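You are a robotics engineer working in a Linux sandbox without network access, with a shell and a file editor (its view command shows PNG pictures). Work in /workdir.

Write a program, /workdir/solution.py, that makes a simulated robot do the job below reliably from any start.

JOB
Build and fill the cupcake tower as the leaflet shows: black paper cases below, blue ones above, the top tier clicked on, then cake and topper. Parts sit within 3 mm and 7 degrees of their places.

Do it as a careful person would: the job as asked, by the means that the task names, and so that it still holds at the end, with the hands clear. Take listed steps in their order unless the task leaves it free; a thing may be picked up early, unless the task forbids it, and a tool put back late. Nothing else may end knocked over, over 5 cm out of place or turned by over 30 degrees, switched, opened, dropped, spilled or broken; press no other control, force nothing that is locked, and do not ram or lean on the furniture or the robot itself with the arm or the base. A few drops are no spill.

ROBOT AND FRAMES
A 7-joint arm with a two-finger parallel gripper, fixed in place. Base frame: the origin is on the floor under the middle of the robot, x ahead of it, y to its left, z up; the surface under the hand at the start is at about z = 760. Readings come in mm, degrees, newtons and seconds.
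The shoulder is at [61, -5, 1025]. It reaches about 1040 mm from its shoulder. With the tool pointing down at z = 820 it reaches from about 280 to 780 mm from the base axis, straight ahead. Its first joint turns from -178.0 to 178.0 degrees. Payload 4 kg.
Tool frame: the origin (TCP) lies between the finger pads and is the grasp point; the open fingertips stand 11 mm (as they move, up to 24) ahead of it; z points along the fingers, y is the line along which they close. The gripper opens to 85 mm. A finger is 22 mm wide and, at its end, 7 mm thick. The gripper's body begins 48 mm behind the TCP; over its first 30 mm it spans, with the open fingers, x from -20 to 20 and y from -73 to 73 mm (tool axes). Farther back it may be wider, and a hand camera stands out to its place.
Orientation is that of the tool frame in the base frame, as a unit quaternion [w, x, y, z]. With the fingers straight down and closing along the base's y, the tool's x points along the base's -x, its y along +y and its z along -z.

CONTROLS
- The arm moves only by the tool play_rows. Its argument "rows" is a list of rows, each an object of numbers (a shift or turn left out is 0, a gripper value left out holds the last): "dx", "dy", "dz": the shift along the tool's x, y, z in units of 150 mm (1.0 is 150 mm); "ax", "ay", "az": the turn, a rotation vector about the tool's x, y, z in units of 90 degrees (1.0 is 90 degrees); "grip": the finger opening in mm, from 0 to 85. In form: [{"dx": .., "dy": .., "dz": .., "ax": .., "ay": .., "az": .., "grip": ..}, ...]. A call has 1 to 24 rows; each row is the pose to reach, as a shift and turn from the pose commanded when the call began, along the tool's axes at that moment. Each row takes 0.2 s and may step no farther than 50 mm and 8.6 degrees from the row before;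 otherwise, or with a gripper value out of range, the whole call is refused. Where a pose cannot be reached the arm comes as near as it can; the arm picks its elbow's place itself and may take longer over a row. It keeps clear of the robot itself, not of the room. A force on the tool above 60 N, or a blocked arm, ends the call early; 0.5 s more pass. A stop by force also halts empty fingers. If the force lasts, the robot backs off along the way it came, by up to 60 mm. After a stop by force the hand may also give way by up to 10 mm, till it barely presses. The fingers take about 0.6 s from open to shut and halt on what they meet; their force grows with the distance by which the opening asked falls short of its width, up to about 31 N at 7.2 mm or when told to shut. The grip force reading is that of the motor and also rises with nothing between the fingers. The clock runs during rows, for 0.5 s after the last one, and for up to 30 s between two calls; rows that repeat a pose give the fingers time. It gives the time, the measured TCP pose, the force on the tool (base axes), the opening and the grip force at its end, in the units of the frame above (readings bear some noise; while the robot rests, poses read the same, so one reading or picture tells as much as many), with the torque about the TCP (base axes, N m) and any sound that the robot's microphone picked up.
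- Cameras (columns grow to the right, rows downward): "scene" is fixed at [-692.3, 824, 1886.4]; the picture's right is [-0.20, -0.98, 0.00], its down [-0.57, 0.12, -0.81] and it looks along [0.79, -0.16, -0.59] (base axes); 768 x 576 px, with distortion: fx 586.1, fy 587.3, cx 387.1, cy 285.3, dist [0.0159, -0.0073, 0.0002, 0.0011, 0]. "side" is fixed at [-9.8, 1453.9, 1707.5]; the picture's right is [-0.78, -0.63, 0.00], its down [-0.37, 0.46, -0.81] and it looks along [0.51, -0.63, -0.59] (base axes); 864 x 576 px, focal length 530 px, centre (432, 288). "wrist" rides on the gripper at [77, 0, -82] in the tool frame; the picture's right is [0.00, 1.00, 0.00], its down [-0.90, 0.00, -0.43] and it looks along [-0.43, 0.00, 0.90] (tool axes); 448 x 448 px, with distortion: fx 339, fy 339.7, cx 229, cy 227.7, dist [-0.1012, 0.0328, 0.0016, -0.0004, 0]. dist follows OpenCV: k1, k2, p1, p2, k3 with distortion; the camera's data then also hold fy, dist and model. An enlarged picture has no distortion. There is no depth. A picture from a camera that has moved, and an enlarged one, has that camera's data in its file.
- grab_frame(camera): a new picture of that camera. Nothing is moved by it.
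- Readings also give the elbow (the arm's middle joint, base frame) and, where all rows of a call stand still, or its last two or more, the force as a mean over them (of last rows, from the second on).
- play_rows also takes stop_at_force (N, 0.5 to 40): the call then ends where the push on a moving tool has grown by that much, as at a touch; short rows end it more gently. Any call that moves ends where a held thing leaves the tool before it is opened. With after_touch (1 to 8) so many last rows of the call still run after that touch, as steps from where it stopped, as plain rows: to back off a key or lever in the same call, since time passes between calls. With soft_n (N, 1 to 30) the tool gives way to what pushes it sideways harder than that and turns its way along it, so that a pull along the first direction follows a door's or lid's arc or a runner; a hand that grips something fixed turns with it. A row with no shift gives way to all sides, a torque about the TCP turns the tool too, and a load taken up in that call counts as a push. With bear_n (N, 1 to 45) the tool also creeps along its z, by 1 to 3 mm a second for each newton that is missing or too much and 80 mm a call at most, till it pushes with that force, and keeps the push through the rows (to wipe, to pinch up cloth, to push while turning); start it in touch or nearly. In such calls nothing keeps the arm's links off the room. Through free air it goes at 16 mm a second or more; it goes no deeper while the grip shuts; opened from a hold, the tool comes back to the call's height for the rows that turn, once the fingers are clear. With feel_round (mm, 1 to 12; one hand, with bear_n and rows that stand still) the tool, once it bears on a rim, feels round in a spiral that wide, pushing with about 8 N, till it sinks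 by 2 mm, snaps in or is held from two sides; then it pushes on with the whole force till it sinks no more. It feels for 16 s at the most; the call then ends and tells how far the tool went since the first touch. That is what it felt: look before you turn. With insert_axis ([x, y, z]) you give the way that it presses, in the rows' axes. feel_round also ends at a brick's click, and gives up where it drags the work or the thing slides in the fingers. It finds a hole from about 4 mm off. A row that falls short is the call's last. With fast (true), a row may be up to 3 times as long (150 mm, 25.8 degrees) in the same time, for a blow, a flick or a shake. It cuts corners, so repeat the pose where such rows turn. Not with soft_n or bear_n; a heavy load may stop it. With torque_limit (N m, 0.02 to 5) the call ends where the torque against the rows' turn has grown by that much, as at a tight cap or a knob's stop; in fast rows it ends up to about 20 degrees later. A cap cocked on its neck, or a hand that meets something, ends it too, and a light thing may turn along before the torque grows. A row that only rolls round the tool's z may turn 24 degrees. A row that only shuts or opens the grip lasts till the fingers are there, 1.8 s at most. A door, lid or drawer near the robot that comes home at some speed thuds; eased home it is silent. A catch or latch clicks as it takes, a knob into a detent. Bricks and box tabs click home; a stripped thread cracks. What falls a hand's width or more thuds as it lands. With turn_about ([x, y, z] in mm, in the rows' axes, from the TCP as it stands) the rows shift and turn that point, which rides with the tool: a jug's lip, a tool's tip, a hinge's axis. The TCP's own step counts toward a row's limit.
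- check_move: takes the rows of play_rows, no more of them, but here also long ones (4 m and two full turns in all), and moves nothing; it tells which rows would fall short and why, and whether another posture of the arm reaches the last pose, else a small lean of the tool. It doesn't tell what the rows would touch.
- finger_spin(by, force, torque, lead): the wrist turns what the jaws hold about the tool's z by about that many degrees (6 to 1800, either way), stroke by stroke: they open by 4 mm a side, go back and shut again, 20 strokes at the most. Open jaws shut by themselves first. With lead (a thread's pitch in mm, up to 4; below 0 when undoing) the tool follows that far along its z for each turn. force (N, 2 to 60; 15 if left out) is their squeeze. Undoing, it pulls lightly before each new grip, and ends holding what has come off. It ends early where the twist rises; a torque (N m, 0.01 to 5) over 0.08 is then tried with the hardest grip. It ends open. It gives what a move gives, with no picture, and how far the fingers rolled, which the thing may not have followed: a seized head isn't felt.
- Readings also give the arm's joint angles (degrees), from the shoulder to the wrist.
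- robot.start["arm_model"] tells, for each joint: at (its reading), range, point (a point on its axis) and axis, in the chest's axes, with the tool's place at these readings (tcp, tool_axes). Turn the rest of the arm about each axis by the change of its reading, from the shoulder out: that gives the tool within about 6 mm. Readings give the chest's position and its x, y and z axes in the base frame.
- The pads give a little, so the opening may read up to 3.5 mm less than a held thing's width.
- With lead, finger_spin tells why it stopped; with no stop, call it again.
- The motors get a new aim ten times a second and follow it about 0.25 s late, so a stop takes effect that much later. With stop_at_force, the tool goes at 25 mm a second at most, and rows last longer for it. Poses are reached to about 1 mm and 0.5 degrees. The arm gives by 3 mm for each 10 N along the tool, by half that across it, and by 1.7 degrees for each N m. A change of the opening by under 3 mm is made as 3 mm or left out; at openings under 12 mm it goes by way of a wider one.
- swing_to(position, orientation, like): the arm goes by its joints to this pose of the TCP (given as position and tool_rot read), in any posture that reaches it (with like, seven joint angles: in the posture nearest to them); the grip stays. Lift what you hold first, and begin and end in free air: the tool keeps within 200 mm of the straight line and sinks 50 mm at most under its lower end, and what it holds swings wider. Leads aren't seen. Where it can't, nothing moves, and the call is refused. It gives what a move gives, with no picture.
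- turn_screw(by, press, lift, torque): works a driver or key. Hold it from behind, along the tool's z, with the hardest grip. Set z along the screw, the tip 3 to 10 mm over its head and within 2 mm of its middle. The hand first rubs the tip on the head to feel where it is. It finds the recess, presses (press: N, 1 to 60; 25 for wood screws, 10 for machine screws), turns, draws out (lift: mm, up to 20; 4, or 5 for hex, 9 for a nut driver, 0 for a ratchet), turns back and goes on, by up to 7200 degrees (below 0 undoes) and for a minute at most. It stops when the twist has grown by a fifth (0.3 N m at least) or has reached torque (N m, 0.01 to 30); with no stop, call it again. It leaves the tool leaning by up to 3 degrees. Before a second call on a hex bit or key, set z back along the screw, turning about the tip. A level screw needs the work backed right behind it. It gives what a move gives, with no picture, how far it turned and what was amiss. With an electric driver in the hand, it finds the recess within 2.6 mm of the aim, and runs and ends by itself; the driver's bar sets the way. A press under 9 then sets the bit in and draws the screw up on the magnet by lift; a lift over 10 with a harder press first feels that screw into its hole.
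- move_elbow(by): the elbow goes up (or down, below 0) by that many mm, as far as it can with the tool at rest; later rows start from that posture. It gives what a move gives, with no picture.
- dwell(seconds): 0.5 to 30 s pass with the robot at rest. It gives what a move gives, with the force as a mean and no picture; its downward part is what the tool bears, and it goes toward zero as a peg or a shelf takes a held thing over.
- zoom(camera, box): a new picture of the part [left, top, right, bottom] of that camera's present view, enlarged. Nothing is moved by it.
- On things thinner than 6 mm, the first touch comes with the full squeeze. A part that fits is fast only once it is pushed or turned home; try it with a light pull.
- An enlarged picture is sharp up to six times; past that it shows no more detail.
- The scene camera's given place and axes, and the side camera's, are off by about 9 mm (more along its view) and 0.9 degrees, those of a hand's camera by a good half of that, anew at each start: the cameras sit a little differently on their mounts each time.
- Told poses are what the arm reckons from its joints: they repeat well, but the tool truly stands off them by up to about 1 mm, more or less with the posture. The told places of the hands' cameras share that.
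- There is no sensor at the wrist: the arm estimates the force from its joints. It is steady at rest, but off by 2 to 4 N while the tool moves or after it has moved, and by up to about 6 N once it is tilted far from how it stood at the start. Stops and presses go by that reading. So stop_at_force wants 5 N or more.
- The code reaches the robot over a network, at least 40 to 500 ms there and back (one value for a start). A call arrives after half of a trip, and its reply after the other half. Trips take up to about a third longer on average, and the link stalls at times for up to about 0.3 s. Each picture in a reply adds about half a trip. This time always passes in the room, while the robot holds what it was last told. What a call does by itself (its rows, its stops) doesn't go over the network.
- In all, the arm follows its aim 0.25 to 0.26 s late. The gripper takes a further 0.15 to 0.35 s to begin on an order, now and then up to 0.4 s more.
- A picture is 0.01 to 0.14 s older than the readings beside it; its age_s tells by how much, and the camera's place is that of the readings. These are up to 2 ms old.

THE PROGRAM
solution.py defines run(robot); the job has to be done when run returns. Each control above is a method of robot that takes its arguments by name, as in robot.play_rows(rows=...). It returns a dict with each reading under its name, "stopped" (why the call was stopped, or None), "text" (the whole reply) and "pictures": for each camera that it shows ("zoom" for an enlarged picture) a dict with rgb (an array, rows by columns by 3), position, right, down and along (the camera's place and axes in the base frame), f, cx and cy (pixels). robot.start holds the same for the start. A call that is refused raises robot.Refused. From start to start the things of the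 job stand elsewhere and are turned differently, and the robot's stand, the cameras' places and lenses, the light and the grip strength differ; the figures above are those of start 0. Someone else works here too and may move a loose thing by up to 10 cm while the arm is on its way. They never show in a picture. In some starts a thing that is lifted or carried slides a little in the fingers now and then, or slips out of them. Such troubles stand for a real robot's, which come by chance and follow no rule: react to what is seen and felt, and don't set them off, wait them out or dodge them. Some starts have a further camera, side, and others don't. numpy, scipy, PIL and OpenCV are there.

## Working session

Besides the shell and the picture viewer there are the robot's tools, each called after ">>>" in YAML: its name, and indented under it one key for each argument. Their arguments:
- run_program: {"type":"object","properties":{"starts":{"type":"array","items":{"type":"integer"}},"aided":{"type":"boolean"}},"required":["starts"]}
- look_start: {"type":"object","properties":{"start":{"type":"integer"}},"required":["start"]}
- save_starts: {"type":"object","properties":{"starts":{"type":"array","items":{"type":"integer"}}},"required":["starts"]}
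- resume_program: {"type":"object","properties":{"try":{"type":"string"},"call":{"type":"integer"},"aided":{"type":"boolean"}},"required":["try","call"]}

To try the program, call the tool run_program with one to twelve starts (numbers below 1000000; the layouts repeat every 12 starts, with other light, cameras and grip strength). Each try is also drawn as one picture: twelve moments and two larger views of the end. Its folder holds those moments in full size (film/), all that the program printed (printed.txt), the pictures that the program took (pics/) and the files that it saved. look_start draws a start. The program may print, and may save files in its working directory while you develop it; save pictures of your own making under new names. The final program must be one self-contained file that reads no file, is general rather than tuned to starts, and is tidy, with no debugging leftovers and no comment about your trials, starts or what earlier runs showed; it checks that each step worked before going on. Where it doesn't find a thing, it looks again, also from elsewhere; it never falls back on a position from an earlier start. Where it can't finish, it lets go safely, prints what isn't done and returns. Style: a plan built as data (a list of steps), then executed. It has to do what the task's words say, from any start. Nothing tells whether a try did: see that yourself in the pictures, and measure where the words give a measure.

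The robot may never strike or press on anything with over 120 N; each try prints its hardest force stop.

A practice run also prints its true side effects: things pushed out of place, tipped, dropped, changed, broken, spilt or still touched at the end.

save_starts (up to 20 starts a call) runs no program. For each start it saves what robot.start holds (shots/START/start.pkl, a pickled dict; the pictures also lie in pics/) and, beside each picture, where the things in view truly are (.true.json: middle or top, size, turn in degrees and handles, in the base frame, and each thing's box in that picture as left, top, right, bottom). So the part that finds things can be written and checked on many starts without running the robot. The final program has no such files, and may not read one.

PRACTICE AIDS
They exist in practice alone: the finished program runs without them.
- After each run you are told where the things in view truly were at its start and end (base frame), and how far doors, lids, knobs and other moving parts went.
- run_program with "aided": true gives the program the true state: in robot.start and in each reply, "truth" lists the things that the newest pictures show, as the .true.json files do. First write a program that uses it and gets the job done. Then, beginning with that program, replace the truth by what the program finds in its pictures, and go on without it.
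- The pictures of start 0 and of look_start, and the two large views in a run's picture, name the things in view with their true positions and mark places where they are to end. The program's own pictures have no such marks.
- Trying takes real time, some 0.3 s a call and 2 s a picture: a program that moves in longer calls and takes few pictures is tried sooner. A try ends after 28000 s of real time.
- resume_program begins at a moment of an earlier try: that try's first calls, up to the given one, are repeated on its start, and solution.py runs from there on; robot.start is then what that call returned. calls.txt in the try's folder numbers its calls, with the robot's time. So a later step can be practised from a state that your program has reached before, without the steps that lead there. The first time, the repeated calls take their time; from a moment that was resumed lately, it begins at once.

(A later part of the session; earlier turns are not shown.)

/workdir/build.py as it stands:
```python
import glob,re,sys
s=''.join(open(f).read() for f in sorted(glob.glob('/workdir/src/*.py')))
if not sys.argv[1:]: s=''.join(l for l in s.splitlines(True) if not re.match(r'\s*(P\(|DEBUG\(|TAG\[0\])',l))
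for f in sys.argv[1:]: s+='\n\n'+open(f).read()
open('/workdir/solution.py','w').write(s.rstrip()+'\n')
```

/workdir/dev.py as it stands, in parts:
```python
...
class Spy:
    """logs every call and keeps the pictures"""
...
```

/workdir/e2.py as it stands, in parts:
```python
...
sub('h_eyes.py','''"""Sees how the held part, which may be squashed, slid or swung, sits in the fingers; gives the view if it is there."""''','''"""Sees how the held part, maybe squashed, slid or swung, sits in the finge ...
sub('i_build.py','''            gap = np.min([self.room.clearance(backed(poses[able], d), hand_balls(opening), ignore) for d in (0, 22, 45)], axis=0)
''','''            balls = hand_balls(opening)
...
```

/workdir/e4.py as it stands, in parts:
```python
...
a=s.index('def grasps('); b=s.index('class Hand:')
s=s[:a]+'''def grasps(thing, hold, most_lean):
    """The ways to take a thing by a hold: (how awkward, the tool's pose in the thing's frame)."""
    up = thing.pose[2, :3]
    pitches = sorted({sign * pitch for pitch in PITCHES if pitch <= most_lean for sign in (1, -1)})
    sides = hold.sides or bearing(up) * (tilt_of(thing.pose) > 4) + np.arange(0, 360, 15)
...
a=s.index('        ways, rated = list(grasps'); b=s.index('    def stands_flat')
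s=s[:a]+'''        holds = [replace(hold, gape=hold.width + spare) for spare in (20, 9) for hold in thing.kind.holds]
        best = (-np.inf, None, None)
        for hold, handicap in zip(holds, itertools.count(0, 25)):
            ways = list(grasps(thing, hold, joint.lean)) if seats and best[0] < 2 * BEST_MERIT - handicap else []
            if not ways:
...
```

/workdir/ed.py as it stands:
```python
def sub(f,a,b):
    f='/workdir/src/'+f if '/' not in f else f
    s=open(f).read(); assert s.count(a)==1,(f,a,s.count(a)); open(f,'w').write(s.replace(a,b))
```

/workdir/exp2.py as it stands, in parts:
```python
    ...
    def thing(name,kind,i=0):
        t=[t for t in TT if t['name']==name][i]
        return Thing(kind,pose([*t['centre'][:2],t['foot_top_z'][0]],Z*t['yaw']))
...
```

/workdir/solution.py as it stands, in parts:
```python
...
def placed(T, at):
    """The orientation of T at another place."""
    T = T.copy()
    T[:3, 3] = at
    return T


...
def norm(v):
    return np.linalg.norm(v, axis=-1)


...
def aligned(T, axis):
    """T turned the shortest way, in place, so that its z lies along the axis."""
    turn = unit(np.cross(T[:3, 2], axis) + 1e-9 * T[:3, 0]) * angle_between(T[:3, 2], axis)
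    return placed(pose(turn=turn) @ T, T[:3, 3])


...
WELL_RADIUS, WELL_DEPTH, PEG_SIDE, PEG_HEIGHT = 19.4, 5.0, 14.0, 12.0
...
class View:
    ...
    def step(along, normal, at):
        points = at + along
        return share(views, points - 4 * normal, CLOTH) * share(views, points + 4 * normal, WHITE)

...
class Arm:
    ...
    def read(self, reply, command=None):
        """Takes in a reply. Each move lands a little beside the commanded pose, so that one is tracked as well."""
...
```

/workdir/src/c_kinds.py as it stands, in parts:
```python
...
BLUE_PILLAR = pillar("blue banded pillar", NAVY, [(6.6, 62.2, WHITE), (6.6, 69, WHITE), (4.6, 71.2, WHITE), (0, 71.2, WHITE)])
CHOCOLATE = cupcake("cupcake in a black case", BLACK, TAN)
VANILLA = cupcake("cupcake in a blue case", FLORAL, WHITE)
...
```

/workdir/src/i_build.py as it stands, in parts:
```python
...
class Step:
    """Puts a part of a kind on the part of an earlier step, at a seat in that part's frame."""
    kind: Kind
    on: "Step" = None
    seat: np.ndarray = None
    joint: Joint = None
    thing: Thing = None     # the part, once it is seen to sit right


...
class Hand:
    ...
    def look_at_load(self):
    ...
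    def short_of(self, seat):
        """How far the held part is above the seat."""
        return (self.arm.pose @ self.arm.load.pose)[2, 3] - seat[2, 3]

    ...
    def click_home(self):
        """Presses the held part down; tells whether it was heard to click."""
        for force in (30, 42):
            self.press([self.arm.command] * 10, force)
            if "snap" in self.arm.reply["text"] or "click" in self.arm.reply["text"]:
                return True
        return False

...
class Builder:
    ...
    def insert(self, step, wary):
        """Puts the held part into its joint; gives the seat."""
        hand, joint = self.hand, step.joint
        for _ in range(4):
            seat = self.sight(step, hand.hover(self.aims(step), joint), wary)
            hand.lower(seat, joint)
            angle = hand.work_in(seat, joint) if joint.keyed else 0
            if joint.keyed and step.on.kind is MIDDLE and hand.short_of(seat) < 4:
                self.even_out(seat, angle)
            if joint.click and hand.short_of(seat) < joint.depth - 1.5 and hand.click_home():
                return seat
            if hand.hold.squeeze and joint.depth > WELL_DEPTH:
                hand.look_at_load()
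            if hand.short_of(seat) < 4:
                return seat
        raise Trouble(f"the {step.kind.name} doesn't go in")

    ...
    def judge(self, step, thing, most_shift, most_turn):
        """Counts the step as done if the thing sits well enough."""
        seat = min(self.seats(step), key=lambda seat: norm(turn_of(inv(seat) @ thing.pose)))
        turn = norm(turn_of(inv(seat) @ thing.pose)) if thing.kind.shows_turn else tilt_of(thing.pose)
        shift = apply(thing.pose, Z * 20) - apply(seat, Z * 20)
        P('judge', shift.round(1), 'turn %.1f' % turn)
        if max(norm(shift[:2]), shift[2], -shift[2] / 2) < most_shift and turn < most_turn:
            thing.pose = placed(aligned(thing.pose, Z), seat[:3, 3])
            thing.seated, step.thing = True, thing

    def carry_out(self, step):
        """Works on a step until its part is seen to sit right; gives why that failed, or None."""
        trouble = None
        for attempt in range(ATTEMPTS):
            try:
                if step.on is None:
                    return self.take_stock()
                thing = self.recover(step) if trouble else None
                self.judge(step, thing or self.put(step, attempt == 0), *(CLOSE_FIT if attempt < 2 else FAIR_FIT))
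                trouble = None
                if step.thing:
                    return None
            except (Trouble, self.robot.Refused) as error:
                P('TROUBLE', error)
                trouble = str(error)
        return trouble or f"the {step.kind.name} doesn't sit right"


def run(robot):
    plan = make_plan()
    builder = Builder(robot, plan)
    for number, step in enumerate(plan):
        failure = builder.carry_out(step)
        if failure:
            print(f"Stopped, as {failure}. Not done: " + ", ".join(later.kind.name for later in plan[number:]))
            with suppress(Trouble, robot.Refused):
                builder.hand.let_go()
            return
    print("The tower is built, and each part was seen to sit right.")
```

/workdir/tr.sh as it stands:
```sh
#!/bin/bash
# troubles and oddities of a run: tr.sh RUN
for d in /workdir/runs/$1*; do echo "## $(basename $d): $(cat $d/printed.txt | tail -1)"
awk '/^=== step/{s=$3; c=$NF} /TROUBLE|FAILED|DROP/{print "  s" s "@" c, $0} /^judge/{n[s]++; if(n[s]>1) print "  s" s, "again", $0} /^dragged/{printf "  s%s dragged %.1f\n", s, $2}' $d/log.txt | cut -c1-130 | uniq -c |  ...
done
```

>>> run_program:
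  starts: [200,201,202,203,204,205,206,207,208,209,210,211]

```text
start 200: the program ran to its end; ended at 919 s after 447 calls; force stops 0; side effects: none; picture: runs/043_start200/film.png
truly, at the start (base frame, mm): bottom tier middle [445.0, 476.0, 784.0], turned -48.0 degrees; mini chocolate cupcake middle [192.0, 785.0, 793.0], turned -80.0 degrees; mini chocolate cupcake middle [300.0, 677.0, 793.0], turned -43.0 degrees; mini chocolate cupcake middle [185.0, 667.0, 793.0], turned -110.0 degrees; mini chocolate cupcake middle [298.0, 557.0, 793.0], turned 45.0 degrees; mini chocolate cupcake middle [65.0, 687.0, 793.0], turned 47.0 degrees; mini chocolate cupcake middle [141.0, 564.0, 793.0], turned -72.0 degrees; mini vanilla cupcake middle [246.0, 731.0, 793.0], turned -68.0 degrees; mini vanilla cupcake middle [139.0, 731.0, 793.0], turned -31.0 degrees; mini vanilla cupcake middle [246.0, 624.0, 793.0], turned -64.0 degrees; mini vanilla cupcake middle [246.0, 516.0, 793.0], turned -27.0 degrees; red banded pillar middle [566.0, 144.0, 806.0], turned -87.0 degrees; blue banded pillar middle [757.0, 60.0, 776.0], turned -134.0 degrees; middle tier middle [599.0, 295.0, 787.0], turned -45.0 degrees; little iced cake middle [648.0, 155.0, 791.0], turned 134.0 degrees; life ring topper middle [651.0, 83.0, 804.0], turned -45.0 degrees
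truly, at the end (base frame, mm): bottom tier middle [445.0, 476.0, 784.0], turned -47.0 degrees; mini chocolate cupcake middle [422.0, 404.0, 807.0], turned -47.0 degrees; mini chocolate cupcake middle [370.0, 460.0, 807.0], turned -48.0 degrees; mini chocolate cupcake middle [468.0, 549.0, 807.0], turned -48.0 degrees; mini chocolate cupcake middle [394.0, 532.0, 807.0], turned -48.0 degrees; mini chocolate cupcake middle [496.0, 420.0, 807.0], turned -48.0 degrees; mini chocolate cupcake middle [519.0, 493.0, 807.0], turned -47.0 degrees; mini vanilla cupcake middle [449.0, 529.0, 887.0], turned -48.0 degrees; mini vanilla cupcake middle [497.0, 474.0, 887.0], turned -47.0 degrees; mini vanilla cupcake middle [445.0, 425.0, 887.0], turned -48.0 degrees; mini vanilla cupcake middle [394.0, 479.0, 887.0], turned -48.0 degrees; red banded pillar middle [445.0, 476.0, 833.0], turned -48.0 degrees; blue banded pillar middle [446.0, 476.0, 917.0], turned -49.0 degrees; middle tier middle [446.0, 476.0, 876.0], turned 43.0 degrees; little iced cake middle [446.0, 476.0, 986.0], turned 131.0 degrees; life ring topper middle [445.0, 474.0, 1023.0], turned -47.0 degrees
The tower is built, and each part was seen to sit right.

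start 201: the program ran to its end; ended at 903 s after 451 calls; force stops 0; side effects: none; picture: runs/043_start201/film.png
truly, at the start (base frame, mm): bottom tier middle [446.0, 415.0, 784.0], turned -45.0 degrees; mini chocolate cupcake middle [122.0, 746.0, 793.0], turned -79.0 degrees; mini chocolate cupcake middle [232.0, 640.0, 793.0], turned -42.0 degrees; mini chocolate cupcake middle [80.0, 581.0, 793.0], turned -17.0 degrees; mini chocolate cupcake middle [301.0, 548.0, 793.0], turned 37.0 degrees; mini chocolate cupcake middle [17.0, 636.0, 793.0], turned -71.0 degrees; mini chocolate cupcake middle [127.0, 531.0, 793.0], turned -34.0 degrees; mini vanilla cupcake middle [127.0, 638.0, 793.0], turned -171.0 degrees; mini vanilla cupcake middle [43.0, 703.0, 793.0], turned -129.0 degrees; mini vanilla cupcake middle [179.0, 586.0, 793.0], turned -63.0 degrees; mini vanilla cupcake middle [228.0, 406.0, 781.0], turned -175.0 degrees; red banded pillar middle [460.0, 162.0, 806.0], turned 102.0 degrees; blue banded pillar middle [533.0, 130.0, 804.0], turned -42.0 degrees; middle tier middle [601.0, 235.0, 787.0], turned -42.0 degrees; little iced cake middle [595.0, 64.0, 791.0], turned 171.0 degrees; life ring topper middle [663.0, 26.0, 804.0], turned -42.0 degrees
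truly, at the end (base frame, mm): bottom tier middle [446.0, 415.0, 784.0], turned -45.0 degrees; mini chocolate cupcake middle [425.0, 342.0, 807.0], turned -44.0 degrees; mini chocolate cupcake middle [467.0, 488.0, 807.0], turned -44.0 degrees; mini chocolate cupcake middle [500.0, 362.0, 807.0], turned -44.0 degrees; mini chocolate cupcake middle [520.0, 435.0, 807.0], turned -47.0 degrees; mini chocolate cupcake middle [393.0, 469.0, 807.0], turned -48.0 degrees; mini chocolate cupcake middle [373.0, 396.0, 807.0], turned -45.0 degrees; mini vanilla cupcake middle [448.0, 467.0, 887.0], turned -45.0 degrees; mini vanilla cupcake middle [446.0, 364.0, 887.0], turned -47.0 degrees; mini vanilla cupcake middle [395.0, 416.0, 887.0], turned -46.0 degrees; mini vanilla cupcake middle [499.0, 414.0, 887.0], turned -46.0 degrees; red banded pillar middle [446.0, 415.0, 833.0], turned 44.0 degrees; blue banded pillar middle [447.0, 415.0, 917.0], turned -136.0 degrees; middle tier middle [447.0, 415.0, 876.0], turned -46.0 degrees; little iced cake middle [447.0, 415.0, 986.0], turned 170.0 degrees; life ring topper middle [448.0, 414.0, 1023.0], turned -45.0 degrees
The tower is built, and each part was seen to sit right.

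start 202: the program ran to its end; ended at 1098 s after 489 calls; force stops 0; side effects: none; picture: runs/043_start202/film.png
truly, at the start (base frame, mm): bottom tier middle [507.0, 418.0, 784.0], turned -49.0 degrees; mini chocolate cupcake middle [178.0, 728.0, 793.0], turned 6.0 degrees; mini chocolate cupcake middle [326.0, 634.0, 793.0], turned -40.0 degrees; mini chocolate cupcake middle [218.0, 628.0, 793.0], turned -73.0 degrees; mini chocolate cupcake middle [362.0, 518.0, 793.0], turned -106.0 degrees; mini chocolate cupcake middle [152.0, 585.0, 793.0], turned -166.0 degrees; mini chocolate cupcake middle [210.0, 505.0, 793.0], turned 73.0 degrees; mini vanilla cupcake middle [269.0, 684.0, 793.0], turned -65.0 degrees; mini vanilla cupcake middle [36.0, 664.0, 781.0], turned 55.0 degrees; mini vanilla cupcake middle [275.0, 577.0, 793.0], turned -61.0 degrees; mini vanilla cupcake middle [297.0, 456.0, 793.0], turned -72.0 degrees; red banded pillar middle [543.0, 197.0, 806.0], turned -45.0 degrees; blue banded pillar middle [593.0, 115.0, 804.0], turned 135.0 degrees; middle tier middle [662.0, 253.0, 787.0], turned -45.0 degrees; little iced cake middle [655.0, 78.0, 791.0], turned -147.0 degrees; life ring topper middle [714.0, 41.0, 804.0], turned -45.0 degrees
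truly, at the end (base frame, mm): bottom tier middle [507.0, 418.0, 784.0], turned -49.0 degrees; mini chocolate cupcake middle [483.0, 347.0, 807.0], turned -49.0 degrees; mini chocolate cupcake middle [532.0, 491.0, 807.0], turned -49.0 degrees; mini chocolate cupcake middle [433.0, 403.0, 807.0], turned -48.0 degrees; mini chocolate cupcake middle [558.0, 362.0, 807.0], turned -49.0 degrees; mini chocolate cupcake middle [582.0, 434.0, 807.0], turned -49.0 degrees; mini chocolate cupcake middle [456.0, 476.0, 807.0], turned -50.0 degrees; mini vanilla cupcake middle [506.0, 367.0, 887.0], turned -49.0 degrees; mini vanilla cupcake middle [561.0, 418.0, 887.0], turned -48.0 degrees; mini vanilla cupcake middle [510.0, 471.0, 887.0], turned -47.0 degrees; mini vanilla cupcake middle [456.0, 421.0, 887.0], turned -47.0 degrees; red banded pillar middle [507.0, 418.0, 833.0], turned 43.0 degrees; blue banded pillar middle [508.0, 418.0, 917.0], turned -135.0 degrees; middle tier middle [508.0, 418.0, 876.0], turned -47.0 degrees; little iced cake middle [508.0, 419.0, 986.0], turned -151.0 degrees; life ring topper middle [507.0, 418.0, 1023.0], turned -48.0 degrees
The tower is built, and each part was seen to sit right.

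start 203: the program ran to its end; ended at 770 s after 416 calls; force stops 0; side effects: none; picture: runs/043_start203/film.png
truly, at the start (base frame, mm): bottom tier middle [492.0, 429.0, 784.0], turned -43.0 degrees; mini chocolate cupcake middle [227.0, 750.0, 793.0], turned -80.0 degrees; mini chocolate cupcake middle [335.0, 642.0, 793.0], turned -43.0 degrees; mini chocolate cupcake middle [227.0, 642.0, 793.0], turned -76.0 degrees; mini chocolate cupcake middle [165.0, 565.0, 793.0], turned 39.0 degrees; mini chocolate cupcake middle [100.0, 603.0, 793.0], turned 114.0 degrees; mini chocolate cupcake middle [224.0, 479.0, 793.0], turned 30.0 degrees; mini vanilla cupcake middle [298.0, 448.0, 793.0], turned -50.0 degrees; mini vanilla cupcake middle [174.0, 696.0, 793.0], turned -31.0 degrees; mini vanilla cupcake middle [281.0, 588.0, 793.0], turned -64.0 degrees; mini vanilla cupcake middle [336.0, 519.0, 793.0], turned 171.0 degrees; red banded pillar middle [461.0, 260.0, 776.0], turned -132.0 degrees; blue banded pillar middle [577.0, 120.0, 804.0], turned 175.0 degrees; middle tier middle [652.0, 255.0, 787.0], turned -43.0 degrees; little iced cake middle [676.0, 114.0, 791.0], turned -43.0 degrees; life ring topper middle [712.0, 45.0, 804.0], turned -43.0 degrees
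truly, at the end (base frame, mm): bottom tier middle [492.0, 429.0, 784.0], turned -43.0 degrees; mini chocolate cupcake middle [475.0, 355.0, 807.0], turned -41.0 degrees; mini chocolate cupcake middle [420.0, 407.0, 807.0], turned -43.0 degrees; mini chocolate cupcake middle [509.0, 503.0, 807.0], turned -44.0 degrees; mini chocolate cupcake middle [436.0, 480.0, 807.0], turned -43.0 degrees; mini chocolate cupcake middle [564.0, 452.0, 807.0], turned -39.0 degrees; mini chocolate cupcake middle [548.0, 379.0, 807.0], turned -42.0 degrees; mini vanilla cupcake middle [441.0, 426.0, 887.0], turned -41.0 degrees; mini vanilla cupcake middle [545.0, 432.0, 887.0], turned -41.0 degrees; mini vanilla cupcake middle [495.0, 379.0, 887.0], turned -41.0 degrees; mini vanilla cupcake middle [490.0, 481.0, 887.0], turned -42.0 degrees; red banded pillar middle [492.0, 429.0, 833.0], turned -133.0 degrees; blue banded pillar middle [492.0, 429.0, 917.0], turned -132.0 degrees; middle tier middle [492.0, 429.0, 876.0], turned -42.0 degrees; little iced cake middle [492.0, 429.0, 986.0], turned -40.0 degrees; life ring topper middle [491.0, 429.0, 1023.0], turned -42.0 degrees
The tower is built, and each part was seen to sit right.

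start 204: the program ran to its end; ended at 885 s after 408 calls; force stops 0; side effects: none; picture: runs/043_start204/film.png
truly, at the start (base frame, mm): bottom tier middle [424.0, 473.0, 784.0], turned -43.0 degrees; mini chocolate cupcake middle [163.0, 811.0, 793.0], turned -79.0 degrees; mini chocolate cupcake middle [272.0, 705.0, 793.0], turned -42.0 degrees; mini chocolate cupcake middle [119.0, 661.0, 793.0], turned -17.0 degrees; mini chocolate cupcake middle [297.0, 603.0, 793.0], turned 36.0 degrees; mini chocolate cupcake middle [26.0, 704.0, 793.0], turned 47.0 degrees; mini chocolate cupcake middle [166.0, 596.0, 793.0], turned -34.0 degrees; mini vanilla cupcake middle [218.0, 758.0, 793.0], turned -67.0 degrees; mini vanilla cupcake middle [110.0, 756.0, 793.0], turned -30.0 degrees; mini vanilla cupcake middle [219.0, 650.0, 793.0], turned -63.0 degrees; mini vanilla cupcake middle [196.0, 523.0, 793.0], turned 65.0 degrees; red banded pillar middle [537.0, 206.0, 806.0], turned 37.0 degrees; blue banded pillar middle [409.0, 278.0, 795.0], turned 32.0 degrees; middle tier middle [605.0, 307.0, 787.0], turned -46.0 degrees; little iced cake middle [583.0, 139.0, 791.0], turned 9.0 degrees; life ring topper middle [654.0, 94.0, 804.0], turned -46.0 degrees
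truly, at the end (base frame, mm): bottom tier middle [424.0, 473.0, 784.0], turned -43.0 degrees; mini chocolate cupcake middle [407.0, 398.0, 807.0], turned -44.0 degrees; mini chocolate cupcake middle [351.0, 451.0, 807.0], turned -43.0 degrees; mini chocolate cupcake middle [480.0, 421.0, 807.0], turned -43.0 degrees; mini chocolate cupcake middle [497.0, 495.0, 807.0], turned -44.0 degrees; mini chocolate cupcake middle [368.0, 525.0, 807.0], turned -43.0 degrees; mini chocolate cupcake middle [440.0, 547.0, 807.0], turned -44.0 degrees; mini vanilla cupcake middle [476.0, 476.0, 887.0], turned -42.0 degrees; mini vanilla cupcake middle [427.0, 422.0, 887.0], turned -44.0 degrees; mini vanilla cupcake middle [372.0, 472.0, 887.0], turned -41.0 degrees; mini vanilla cupcake middle [423.0, 525.0, 887.0], turned -41.0 degrees; red banded pillar middle [424.0, 473.0, 833.0], turned 137.0 degrees; blue banded pillar middle [425.0, 473.0, 917.0], turned 136.0 degrees; middle tier middle [425.0, 473.0, 876.0], turned -43.0 degrees; little iced cake middle [425.0, 473.0, 986.0], turned 10.0 degrees; life ring topper middle [424.0, 471.0, 1023.0], turned -43.0 degrees
The tower is built, and each part was seen to sit right.

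start 205: the program ran to its end; ended at 867 s after 411 calls; force stops 0; side effects: none; picture: runs/043_start205/film.png
truly, at the start (base frame, mm): bottom tier middle [438.0, 496.0, 784.0], turned -46.0 degrees; mini chocolate cupcake middle [314.0, 622.0, 793.0], turned -50.0 degrees; mini chocolate cupcake middle [271.0, 695.0, 793.0], turned -48.0 degrees; mini chocolate cupcake middle [164.0, 703.0, 793.0], turned -81.0 degrees; mini chocolate cupcake middle [262.0, 587.0, 793.0], turned -44.0 degrees; mini chocolate cupcake middle [52.0, 690.0, 793.0], turned 85.0 degrees; mini chocolate cupcake middle [113.0, 616.0, 793.0], turned 156.0 degrees; mini vanilla cupcake middle [222.0, 752.0, 793.0], turned -73.0 degrees; mini vanilla cupcake middle [136.0, 819.0, 793.0], turned -89.0 degrees; mini vanilla cupcake middle [213.0, 645.0, 793.0], turned -69.0 degrees; mini vanilla cupcake middle [208.0, 501.0, 793.0], turned 170.0 degrees; red banded pillar middle [457.0, 244.0, 806.0], turned 88.0 degrees; blue banded pillar middle [525.0, 205.0, 804.0], turned -43.0 degrees; middle tier middle [595.0, 310.0, 787.0], turned -43.0 degrees; little iced cake middle [570.0, 128.0, 791.0], turned 106.0 degrees; life ring topper middle [655.0, 100.0, 804.0], turned -43.0 degrees
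truly, at the end (base frame, mm): bottom tier middle [438.0, 496.0, 784.0], turned -46.0 degrees; mini chocolate cupcake middle [459.0, 570.0, 807.0], turned -46.0 degrees; mini chocolate cupcake middle [365.0, 478.0, 807.0], turned -46.0 degrees; mini chocolate cupcake middle [418.0, 423.0, 807.0], turned -45.0 degrees; mini chocolate cupcake middle [385.0, 550.0, 807.0], turned -46.0 degrees; mini chocolate cupcake middle [512.0, 514.0, 807.0], turned -48.0 degrees; mini chocolate cupcake middle [491.0, 442.0, 807.0], turned -46.0 degrees; mini vanilla cupcake middle [439.0, 549.0, 887.0], turned -45.0 degrees; mini vanilla cupcake middle [490.0, 496.0, 887.0], turned -46.0 degrees; mini vanilla cupcake middle [388.0, 496.0, 887.0], turned -44.0 degrees; mini vanilla cupcake middle [438.0, 445.0, 887.0], turned -46.0 degrees; red banded pillar middle [439.0, 496.0, 833.0], turned 134.0 degrees; blue banded pillar middle [439.0, 496.0, 917.0], turned 45.0 degrees; middle tier middle [439.0, 496.0, 876.0], turned 45.0 degrees; little iced cake middle [439.0, 496.0, 986.0], turned 113.0 degrees; life ring topper middle [438.0, 495.0, 1023.0], turned -46.0 degrees
The tower is built, and each part was seen to sit right.

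start 206: the program ran to its end; ended at 1066 s after 521 calls; force stops 0; side effects: none; picture: runs/043_start206/film.png
truly, at the start (base frame, mm): bottom tier middle [492.0, 411.0, 784.0], turned -43.0 degrees; mini chocolate cupcake middle [177.0, 581.0, 793.0], turned -140.0 degrees; mini chocolate cupcake middle [329.0, 623.0, 793.0], turned 144.0 degrees; mini chocolate cupcake middle [228.0, 642.0, 793.0], turned -76.0 degrees; mini chocolate cupcake middle [369.0, 539.0, 793.0], turned 13.0 degrees; mini chocolate cupcake middle [76.0, 629.0, 793.0], turned 81.0 degrees; mini chocolate cupcake middle [228.0, 535.0, 793.0], turned -35.0 degrees; mini vanilla cupcake middle [281.0, 696.0, 793.0], turned -68.0 degrees; mini vanilla cupcake middle [146.0, 788.0, 781.0], turned 88.0 degrees; mini vanilla cupcake middle [124.0, 701.0, 793.0], turned -157.0 degrees; mini vanilla cupcake middle [323.0, 470.0, 793.0], turned -29.0 degrees; red banded pillar middle [541.0, 192.0, 806.0], turned 51.0 degrees; blue banded pillar middle [605.0, 122.0, 804.0], turned -48.0 degrees; middle tier middle [685.0, 220.0, 787.0], turned -48.0 degrees; little iced cake middle [695.0, 77.0, 791.0], turned -48.0 degrees; life ring topper middle [724.0, 5.0, 804.0], turned -48.0 degrees
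truly, at the end (base frame, mm): bottom tier middle [492.0, 411.0, 784.0], turned -43.0 degrees; mini chocolate cupcake middle [419.0, 388.0, 807.0], turned -41.0 degrees; mini chocolate cupcake middle [547.0, 360.0, 807.0], turned -43.0 degrees; mini chocolate cupcake middle [475.0, 338.0, 807.0], turned -43.0 degrees; mini chocolate cupcake middle [437.0, 464.0, 807.0], turned -42.0 degrees; mini chocolate cupcake middle [565.0, 434.0, 807.0], turned -45.0 degrees; mini chocolate cupcake middle [509.0, 485.0, 807.0], turned -45.0 degrees; mini vanilla cupcake middle [493.0, 361.0, 887.0], turned -45.0 degrees; mini vanilla cupcake middle [543.0, 412.0, 887.0], turned -44.0 degrees; mini vanilla cupcake middle [440.0, 412.0, 887.0], turned -43.0 degrees; mini vanilla cupcake middle [491.0, 465.0, 887.0], turned -44.0 degrees; red banded pillar middle [492.0, 412.0, 833.0], turned 47.0 degrees; blue banded pillar middle [492.0, 412.0, 917.0], turned -132.0 degrees; middle tier middle [492.0, 412.0, 876.0], turned -45.0 degrees; little iced cake middle [492.0, 411.0, 986.0], turned -47.0 degrees; life ring topper middle [491.0, 411.0, 1023.0], turned -43.0 degrees
The tower is built, and each part was seen to sit right.

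start 207: the program ran to its end; ended at 1270 s after 557 calls; force stops 0; side effects: none; picture: runs/043_start207/film.png
truly, at the start (base frame, mm): bottom tier middle [366.0, 477.0, 784.0], turned -44.0 degrees; mini chocolate cupcake middle [100.0, 807.0, 793.0], turned -84.0 degrees; mini chocolate cupcake middle [198.0, 692.0, 793.0], turned -47.0 degrees; mini chocolate cupcake middle [28.0, 654.0, 793.0], turned 17.0 degrees; mini chocolate cupcake middle [190.0, 585.0, 793.0], turned -43.0 degrees; mini chocolate cupcake middle [-53.0, 787.0, 781.0], turned -138.0 degrees; mini chocolate cupcake middle [83.0, 593.0, 793.0], turned -39.0 degrees; mini vanilla cupcake middle [149.0, 749.0, 793.0], turned -72.0 degrees; mini vanilla cupcake middle [70.0, 727.0, 793.0], turned -153.0 degrees; mini vanilla cupcake middle [141.0, 642.0, 793.0], turned -68.0 degrees; mini vanilla cupcake middle [157.0, 508.0, 793.0], turned -52.0 degrees; red banded pillar middle [406.0, 250.0, 806.0], turned 46.0 degrees; blue banded pillar middle [448.0, 222.0, 804.0], turned -45.0 degrees; middle tier middle [521.0, 323.0, 787.0], turned -45.0 degrees; little iced cake middle [475.0, 132.0, 788.0], turned 95.0 degrees; life ring topper middle [573.0, 111.0, 804.0], turned -45.0 degrees
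truly, at the end (base frame, mm): bottom tier middle [366.0, 477.0, 784.0], turned -44.0 degrees; mini chocolate cupcake middle [294.0, 456.0, 807.0], turned -45.0 degrees; mini chocolate cupcake middle [312.0, 530.0, 807.0], turned -44.0 degrees; mini chocolate cupcake middle [421.0, 425.0, 807.0], turned -43.0 degrees; mini chocolate cupcake middle [440.0, 499.0, 807.0], turned -43.0 degrees; mini chocolate cupcake middle [348.0, 404.0, 807.0], turned -44.0 degrees; mini chocolate cupcake middle [384.0, 551.0, 807.0], turned -45.0 degrees; mini vanilla cupcake middle [368.0, 427.0, 887.0], turned -44.0 degrees; mini vanilla cupcake middle [418.0, 479.0, 887.0], turned -43.0 degrees; mini vanilla cupcake middle [316.0, 476.0, 887.0], turned -43.0 degrees; mini vanilla cupcake middle [364.0, 529.0, 887.0], turned -43.0 degrees; red banded pillar middle [366.0, 477.0, 833.0], turned -43.0 degrees; blue banded pillar middle [367.0, 477.0, 917.0], turned -131.0 degrees; middle tier middle [366.0, 477.0, 876.0], turned -43.0 degrees; little iced cake middle [367.0, 477.0, 986.0], turned 64.0 degrees; life ring topper middle [365.0, 476.0, 1023.0], turned -43.0 degrees
The tower is built, and each part was seen to sit right.

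start 208: the program ran to its end; ended at 923 s after 459 calls; force stops 0; side effects: none; picture: runs/043_start208/film.png
truly, at the start (base frame, mm): bottom tier middle [463.0, 449.0, 784.0], turned -46.0 degrees; mini chocolate cupcake middle [180.0, 664.0, 793.0], turned -127.0 degrees; mini chocolate cupcake middle [296.0, 666.0, 793.0], turned -44.0 degrees; mini chocolate cupcake middle [196.0, 526.0, 793.0], turned -66.0 degrees; mini chocolate cupcake middle [341.0, 593.0, 793.0], turned 49.0 degrees; mini chocolate cupcake middle [39.0, 670.0, 793.0], turned -10.0 degrees; mini chocolate cupcake middle [127.0, 620.0, 793.0], turned -139.0 degrees; mini vanilla cupcake middle [243.0, 721.0, 793.0], turned -69.0 degrees; mini vanilla cupcake middle [136.0, 723.0, 793.0], turned -32.0 degrees; mini vanilla cupcake middle [272.0, 563.0, 793.0], turned -15.0 degrees; mini vanilla cupcake middle [280.0, 438.0, 781.0], turned 38.0 degrees; red banded pillar middle [486.0, 231.0, 806.0], turned -179.0 degrees; blue banded pillar middle [542.0, 194.0, 804.0], turned -36.0 degrees; middle tier middle [631.0, 269.0, 787.0], turned -43.0 degrees; little iced cake middle [608.0, 87.0, 791.0], turned -23.0 degrees; life ring topper middle [691.0, 59.0, 804.0], turned -43.0 degrees
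truly, at the end (base frame, mm): bottom tier middle [463.0, 449.0, 784.0], turned -46.0 degrees; mini chocolate cupcake middle [390.0, 431.0, 807.0], turned -48.0 degrees; mini chocolate cupcake middle [441.0, 376.0, 807.0], turned -47.0 degrees; mini chocolate cupcake middle [411.0, 504.0, 807.0], turned -46.0 degrees; mini chocolate cupcake middle [537.0, 467.0, 807.0], turned -47.0 degrees; mini chocolate cupcake middle [515.0, 395.0, 807.0], turned -46.0 degrees; mini chocolate cupcake middle [484.0, 522.0, 807.0], turned -48.0 degrees; mini vanilla cupcake middle [463.0, 399.0, 887.0], turned -46.0 degrees; mini vanilla cupcake middle [412.0, 450.0, 887.0], turned -46.0 degrees; mini vanilla cupcake middle [465.0, 500.0, 887.0], turned -47.0 degrees; mini vanilla cupcake middle [515.0, 447.0, 887.0], turned -46.0 degrees; red banded pillar middle [463.0, 449.0, 833.0], turned 133.0 degrees; blue banded pillar middle [464.0, 449.0, 917.0], turned 44.0 degrees; middle tier middle [464.0, 449.0, 876.0], turned -47.0 degrees; little iced cake middle [464.0, 448.0, 986.0], turned -22.0 degrees; life ring topper middle [463.0, 448.0, 1023.0], turned -46.0 degrees
The tower is built, and each part was seen to sit right.

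start 209: the program ran to its end; ended at 1046 s after 474 calls; force stops 0; side effects: none; picture: runs/043_start209/film.png
truly, at the start (base frame, mm): bottom tier middle [388.0, 460.0, 784.0], turned -51.0 degrees; mini chocolate cupcake middle [-22.0, 694.0, 793.0], turned -89.0 degrees; mini chocolate cupcake middle [205.0, 669.0, 793.0], turned -44.0 degrees; mini chocolate cupcake middle [79.0, 642.0, 793.0], turned 56.0 degrees; mini chocolate cupcake middle [199.0, 551.0, 793.0], turned -178.0 degrees; mini chocolate cupcake middle [46.0, 729.0, 793.0], turned -61.0 degrees; mini chocolate cupcake middle [95.0, 564.0, 793.0], turned -36.0 degrees; mini vanilla cupcake middle [152.0, 724.0, 793.0], turned -69.0 degrees; mini vanilla cupcake middle [21.0, 599.0, 793.0], turned 67.0 degrees; mini vanilla cupcake middle [150.0, 616.0, 793.0], turned -65.0 degrees; mini vanilla cupcake middle [142.0, 498.0, 793.0], turned 70.0 degrees; red banded pillar middle [493.0, 157.0, 806.0], turned 129.0 degrees; blue banded pillar middle [627.0, 172.0, 804.0], turned -100.0 degrees; middle tier middle [553.0, 279.0, 787.0], turned -45.0 degrees; little iced cake middle [412.0, 227.0, 791.0], turned 49.0 degrees; life ring topper middle [605.0, 67.0, 804.0], turned -45.0 degrees
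truly, at the end (base frame, mm): bottom tier middle [388.0, 460.0, 784.0], turned -51.0 degrees; mini chocolate cupcake middle [436.0, 402.0, 807.0], turned -52.0 degrees; mini chocolate cupcake middle [415.0, 532.0, 807.0], turned -50.0 degrees; mini chocolate cupcake middle [313.0, 449.0, 807.0], turned -52.0 degrees; mini chocolate cupcake middle [463.0, 472.0, 807.0], turned -51.0 degrees; mini chocolate cupcake middle [361.0, 390.0, 807.0], turned -51.0 degrees; mini chocolate cupcake middle [339.0, 520.0, 807.0], turned -52.0 degrees; mini vanilla cupcake middle [439.0, 455.0, 887.0], turned -50.0 degrees; mini vanilla cupcake middle [382.0, 410.0, 887.0], turned -49.0 degrees; mini vanilla cupcake middle [393.0, 512.0, 887.0], turned -50.0 degrees; mini vanilla cupcake middle [336.0, 467.0, 887.0], turned -53.0 degrees; red banded pillar middle [388.0, 460.0, 833.0], turned -140.0 degrees; blue banded pillar middle [388.0, 462.0, 917.0], turned -51.0 degrees; middle tier middle [388.0, 461.0, 876.0], turned -52.0 degrees; little iced cake middle [389.0, 462.0, 986.0], turned 43.0 degrees; life ring topper middle [388.0, 460.0, 1023.0], turned -51.0 degrees
The tower is built, and each part was seen to sit right.

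start 210: the program ran to its end; ended at 888 s after 403 calls; force stops 0; side effects: none; picture: runs/043_start210/film.png
truly, at the start (base frame, mm): bottom tier middle [347.0, 477.0, 784.0], turned -122.0 degrees; mini chocolate cupcake middle [80.0, 810.0, 793.0], turned -77.0 degrees; mini chocolate cupcake middle [192.0, 707.0, 793.0], turned -40.0 degrees; mini chocolate cupcake middle [85.0, 702.0, 793.0], turned -73.0 degrees; mini chocolate cupcake middle [215.0, 618.0, 793.0], turned 131.0 degrees; mini chocolate cupcake middle [-14.0, 675.0, 793.0], turned -11.0 degrees; mini chocolate cupcake middle [64.0, 567.0, 793.0], turned 70.0 degrees; mini vanilla cupcake middle [136.0, 759.0, 793.0], turned -65.0 degrees; mini vanilla cupcake middle [0.0, 780.0, 793.0], turned -161.0 degrees; mini vanilla cupcake middle [117.0, 624.0, 793.0], turned 32.0 degrees; mini vanilla cupcake middle [158.0, 544.0, 793.0], turned 53.0 degrees; red banded pillar middle [395.0, 253.0, 806.0], turned -46.0 degrees; blue banded pillar middle [430.0, 200.0, 804.0], turned 106.0 degrees; middle tier middle [516.0, 307.0, 787.0], turned -46.0 degrees; little iced cake middle [487.0, 161.0, 791.0], turned -136.0 degrees; life ring topper middle [563.0, 94.0, 804.0], turned -46.0 degrees
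truly, at the end (base frame, mm): bottom tier middle [347.0, 477.0, 784.0], turned -122.0 degrees; mini chocolate cupcake middle [271.0, 480.0, 807.0], turned -122.0 degrees; mini chocolate cupcake middle [312.0, 545.0, 807.0], turned -123.0 degrees; mini chocolate cupcake middle [388.0, 542.0, 807.0], turned -122.0 degrees; mini chocolate cupcake middle [307.0, 413.0, 807.0], turned -121.0 degrees; mini chocolate cupcake middle [383.0, 410.0, 807.0], turned -121.0 degrees; mini chocolate cupcake middle [424.0, 476.0, 807.0], turned -122.0 degrees; mini vanilla cupcake middle [398.0, 490.0, 887.0], turned -122.0 degrees; mini vanilla cupcake middle [360.0, 428.0, 887.0], turned -122.0 degrees; mini vanilla cupcake middle [335.0, 528.0, 887.0], turned -123.0 degrees; mini vanilla cupcake middle [298.0, 466.0, 887.0], turned -120.0 degrees; red banded pillar middle [347.0, 478.0, 833.0], turned 58.0 degrees; blue banded pillar middle [348.0, 479.0, 917.0], turned 58.0 degrees; middle tier middle [347.0, 478.0, 876.0], turned -32.0 degrees; little iced cake middle [347.0, 479.0, 986.0], turned -137.0 degrees; life ring topper middle [347.0, 477.0, 1023.0], turned 59.0 degrees
The tower is built, and each part was seen to sit right.

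start 211: the program ran to its end; ended at 1145 s after 526 calls; force stops 0; side effects: none; picture: runs/043_start211/film.png
truly, at the start (base frame, mm): bottom tier middle [525.0, 10.0, 784.0], turned -92.0 degrees; mini chocolate cupcake middle [591.0, 419.0, 793.0], turned -125.0 degrees; mini chocolate cupcake middle [591.0, 267.0, 793.0], turned -88.0 degrees; mini chocolate cupcake middle [407.0, 459.0, 793.0], turned 169.0 degrees; mini chocolate cupcake middle [538.0, 193.0, 793.0], turned 91.0 degrees; mini chocolate cupcake middle [408.0, 373.0, 793.0], turned 5.0 degrees; mini chocolate cupcake middle [429.0, 282.0, 793.0], turned 1.0 degrees; mini vanilla cupcake middle [505.0, 367.0, 793.0], turned 173.0 degrees; mini vanilla cupcake middle [513.0, 440.0, 793.0], turned 118.0 degrees; mini vanilla cupcake middle [515.0, 267.0, 793.0], turned -109.0 degrees; mini vanilla cupcake middle [434.0, 164.0, 793.0], turned 10.0 degrees; red banded pillar middle [426.0, -185.0, 806.0], turned 127.0 degrees; blue banded pillar middle [413.0, -256.0, 804.0], turned 60.0 degrees; middle tier middle [537.0, -225.0, 787.0], turned -93.0 degrees; little iced cake middle [445.0, -333.0, 791.0], turned -93.0 degrees; life ring topper middle [415.0, -405.0, 804.0], turned -93.0 degrees
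truly, at the end (base frame, mm): bottom tier middle [525.0, 10.0, 784.0], turned -92.0 degrees; mini chocolate cupcake middle [460.0, 51.0, 807.0], turned -91.0 degrees; mini chocolate cupcake middle [528.0, 87.0, 807.0], turned -92.0 degrees; mini chocolate cupcake middle [592.0, 46.0, 807.0], turned -92.0 degrees; mini chocolate cupcake middle [524.0, -66.0, 807.0], turned -92.0 degrees; mini chocolate cupcake middle [590.0, -30.0, 807.0], turned -91.0 degrees; mini chocolate cupcake middle [458.0, -26.0, 807.0], turned -92.0 degrees; mini vanilla cupcake middle [563.0, 46.0, 887.0], turned -91.0 degrees; mini vanilla cupcake middle [561.0, -27.0, 887.0], turned -89.0 degrees; mini vanilla cupcake middle [490.0, 48.0, 887.0], turned -91.0 degrees; mini vanilla cupcake middle [488.0, -25.0, 887.0], turned -93.0 degrees; red banded pillar middle [525.0, 10.0, 833.0], turned 177.0 degrees; blue banded pillar middle [526.0, 10.0, 917.0], turned 91.0 degrees; middle tier middle [526.0, 10.0, 876.0], turned 178.0 degrees; little iced cake middle [526.0, 9.0, 986.0], turned -95.0 degrees; life ring topper middle [524.0, 11.0, 1023.0], turned -92.0 degrees
The tower is built, and each part was seen to sit right.
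```

```bash
cd /workdir; ls runs/043_start200 runs/043_start200/film; head -c 600 runs/043_start200/calls.txt; ls runs/043_start200/pics | wc -l; grep -c . runs/043_start200/calls.txt
```

```text
runs/043_start200:
calls.txt
film
film.png
pics
printed.txt
solution.py

runs/043_start200/film:
00_0s.png
01_37s.png
02_59s.png
03_121s.png
04_173s.png
05_217s.png
06_305s.png
07_380s.png
08_530s.png
09_728s.png
10_812s.png
11_919s.png
1 0.2 s zoom
2 3.6 s play_rows
3 3.8 s zoom
4 6.4 s play_rows
5 6.6 s zoom
6 9.2 s play_rows
7 9.3 s zoom
8 12.5 s play_rows
9 12.7 s zoom
10 15.6 s play_rows
11 15.8 s zoom
12 18.0 s play_rows
13 18.2 s zoom
14 20.8 s play_rows
15 20.9 s zoom
16 24.0 s play_rows
17 24.2 s zoom
18 26.6 s play_rows
19 26.7 s zoom
20 31.5 s move_elbow
21 34.4 s play_rows
22 34.5 s zoom
23 37.2 s play_rows
24 37.4 s zoom
25 40.0 s play_rows
26 40.2 s zoom
27 42.6 s play_rows
28 42.8 s zoom
29 48.0 s play_rows
30 53.4 s play_rows
31 53.5 s zoom
32 56.1 s play_rows
33 56.3 s zoom
34 59.0 s play_rows
35 59.1 s zoom
226
447
```

View /workdir/runs/043_start207/film.png

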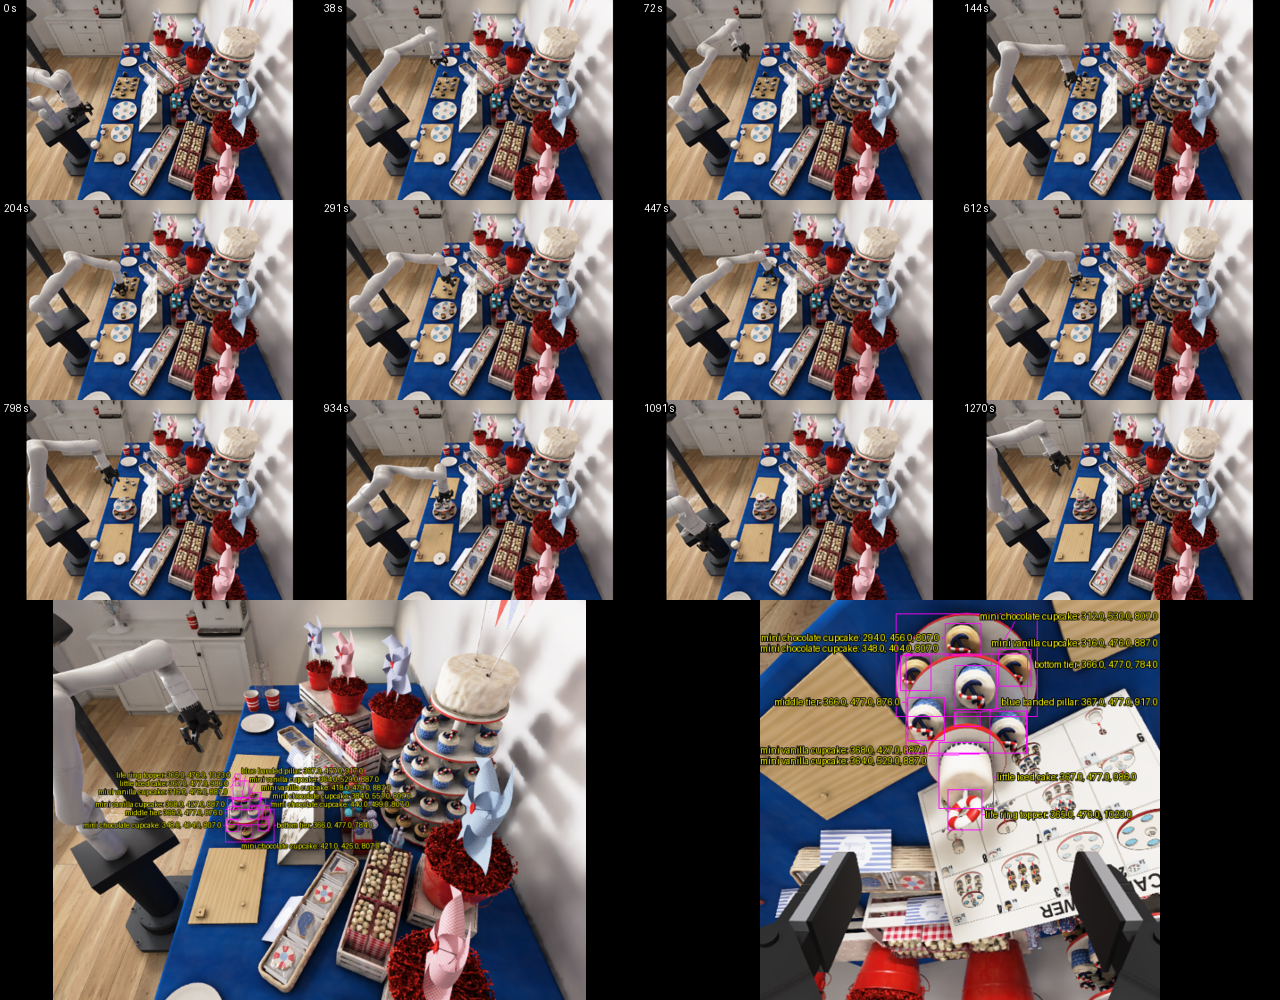

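```bash
cd /workdir && for r in 032 034 039; do ./tr.sh $r | grep -v dragged | sed -E 's/TROUBLE the //; s/cupcake in a //; s/ +/ /g' | cut -c1-80 | awk '/^##/{printf "\n%s %s:", $2,$3; next}{printf " |%s", $0}'; done | cut -c1-330
```

```text
032_start37: DONE: |s2@64 black case is no longer where it was |s14@362 top tier has slipped
032_start39: DONE:
032_start40: DONE: |s3@85 black case has slipped
032_start42: DONE: |s4@111 black case is no longer where it was
032_start43: DONE: |s10@257 blue case has slipped
032_start45: DONE:
032_start46: FAILED: |s16@415 topper has slipped |5 s16@415 topper can't be reached |s16@415 FAILED the topper can't be reached
032_start47: DONE: |s6@171 black case is no longer where it was
032_start48: DONE: |s2 again judge [-2. 0.7 0.9] turn 4.4
034_start49: DONE:
034_start50: DONE:
034_start51: FAILED: |s7@183 TROUBLE no black case is to be seen |s7@183 black case has slipped |4 s7@183 TROUBLE no black case is to be seen |s7@183 FAILED no black case is to be seen
034_start52: DONE: |s3@84 black case has slipped |s7@208 black case has slipped |s12 again judge [-0.1 0.8 0.7] turn 1.1
034_start53: DONE: |s3@92 black case is no longer where it was |s11 again judge [ 0.2 -0.9 0.3] turn 0.4
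034_start54: DONE: |s2@65 black case has slipped
034_start55: FAILED: |s1@42 red banded pillar has slipped |5 s1@42 red banded pillar doesn't go in |s1@42 FAILED the red banded pillar doesn't go in
034_start56: DONE: |s2@77 fingers met something on their way to the black case |s4@159 tower isn't where it was |s9@311 blue banded pillar has slipped
034_start57: DONE: |s4@108 black case is no longer where it was
034_start58: DONE: |s4@106 black case has slipped |s10 again judge [ 1.2 -0.5 1. ] turn 1.0
034_start59: DONE:
034_start60: DONE: |s16 again judge [-0.1 -0.8 1.3] turn 2.6
039_start1001: DONE: |s8@191 middle tier has slipped
039_start1002: DONE: |s6@168 black case has slipped |s16 again judge [-0.3 -3.4 -0.7] turn 3.7 |s16 again judge [-0. -4. -1.] turn 5.0 |s16 again judge [-0.5 -3.6 -1.1] turn 4.7 |s16 again judge [ 0.2 0.7 -0.6] turn 3.2
039_start1003: DONE: |s3@91 black case is no longer where it was |s13 again judge [-0.8 -0.2 0.1] turn 1.6 |s16 again judge [-2.1 -1.7 0.4] turn 3.2 |s16 again judge [-2.7 -1.8 0.5] turn 6.0 |s16 again judge [-2. -2. 1.1] turn 5.4
039_start1004: DONE:
039_start1005: DONE:
039_start1006: DONE: |s11@261 blue case is no longer where it was |s12 again judge [-0.6 1.4 0.8] turn 2.8
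039_start1008: DONE: |s4@108 black case has slipped
039_start1011: DONE: |s7@165 black case can't be brought to its place |s7@165 black case has slipped |s7 again judge [ 0.2 -0.2 0.7] turn 2.4
039_start1207: DONE:
039_start1219: DONE: |s5@149 black case is no longer where it was |s16 again judge [-1.5 1.1 0.3] turn 2.7
039_start1231: DONE:
039_start70: DONE: |s4@108 black case is no longer where it was
```

```bash
cd /workdir && cat > e3.py <<'EOF'
from ed import sub
sub('i_build.py','''            if joint.click and hand.short_of(seat) < joint.depth - 1.5 and hand.click_home():
                return seat
            if hand.hold.squeeze and joint.depth > WELL_DEPTH:
                hand.look_at_load()
            if hand.short_of(seat) < 4:
                return seat
''','''            if joint.click and not step.clicked and hand.short_of(seat) < joint.depth - 1.5:
                step.clicked = hand.click_home()
            if hand.hold.squeeze and joint.depth > WELL_DEPTH:
                hand.look_at_load()
            if step.clicked or not joint.click and hand.short_of(seat) < 4:
                return seat
''')
sub('i_build.py','''    thing: Thing = None     # the part, once it is seen to sit right
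''','''    clicked: bool = False   # whether its joint has been heard to click
    thing: Thing = None     # the part, once it is seen to sit right
''')
sub('i_build.py','''        if max(norm(shift[:2]), shift[2], -shift[2] / 2) < most_shift and turn < most_turn:
            thing.pose = placed(aligned(thing.pose, Z), seat[:3, 3])
            thing.seated, step.thing = True, thing
''','''        fits = max(norm(shift[:2]), shift[2], -shift[2] / 2) < most_shift and turn < most_turn
        if fits and step.clicked == step.joint.click:
            thing.pose = placed(aligned(thing.pose, Z), seat[:3, 3])
            thing.seated, step.thing = True, thing
        else:
            print(f"The {thing.kind.name} doesn't sit right yet.")
''')
sub('i_build.py','''                trouble = str(error)
''','''                trouble = str(error)
                print(f"Looking again, as {trouble}.")
''')
sub('../exp14.py'.replace('../','/workdir/'),"def run(robot):\n    robot=Spy(robot); b=","def run(robot):\n    robot=Spy(robot); b=")
EOF
python3 e3.py && grep -n "def P" dev.py && cat >> dev.py <<'EOF'
_print=print
def print(*a,**k):
    if not str(a[0] if a else '').startswith(('Looking again','The ')): _print(*a,**k)
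EOF
python3 build.py dev.py exp14.py && python3 -c "import ast;ast.parse(open('solution.py').read())"; grep -n "replace(step" src/i_build.py
```

```text
4:def P(*a):
501:            step = replace(step, joint=replace(step.joint, turns=0))        # a second grip will turn it right
```

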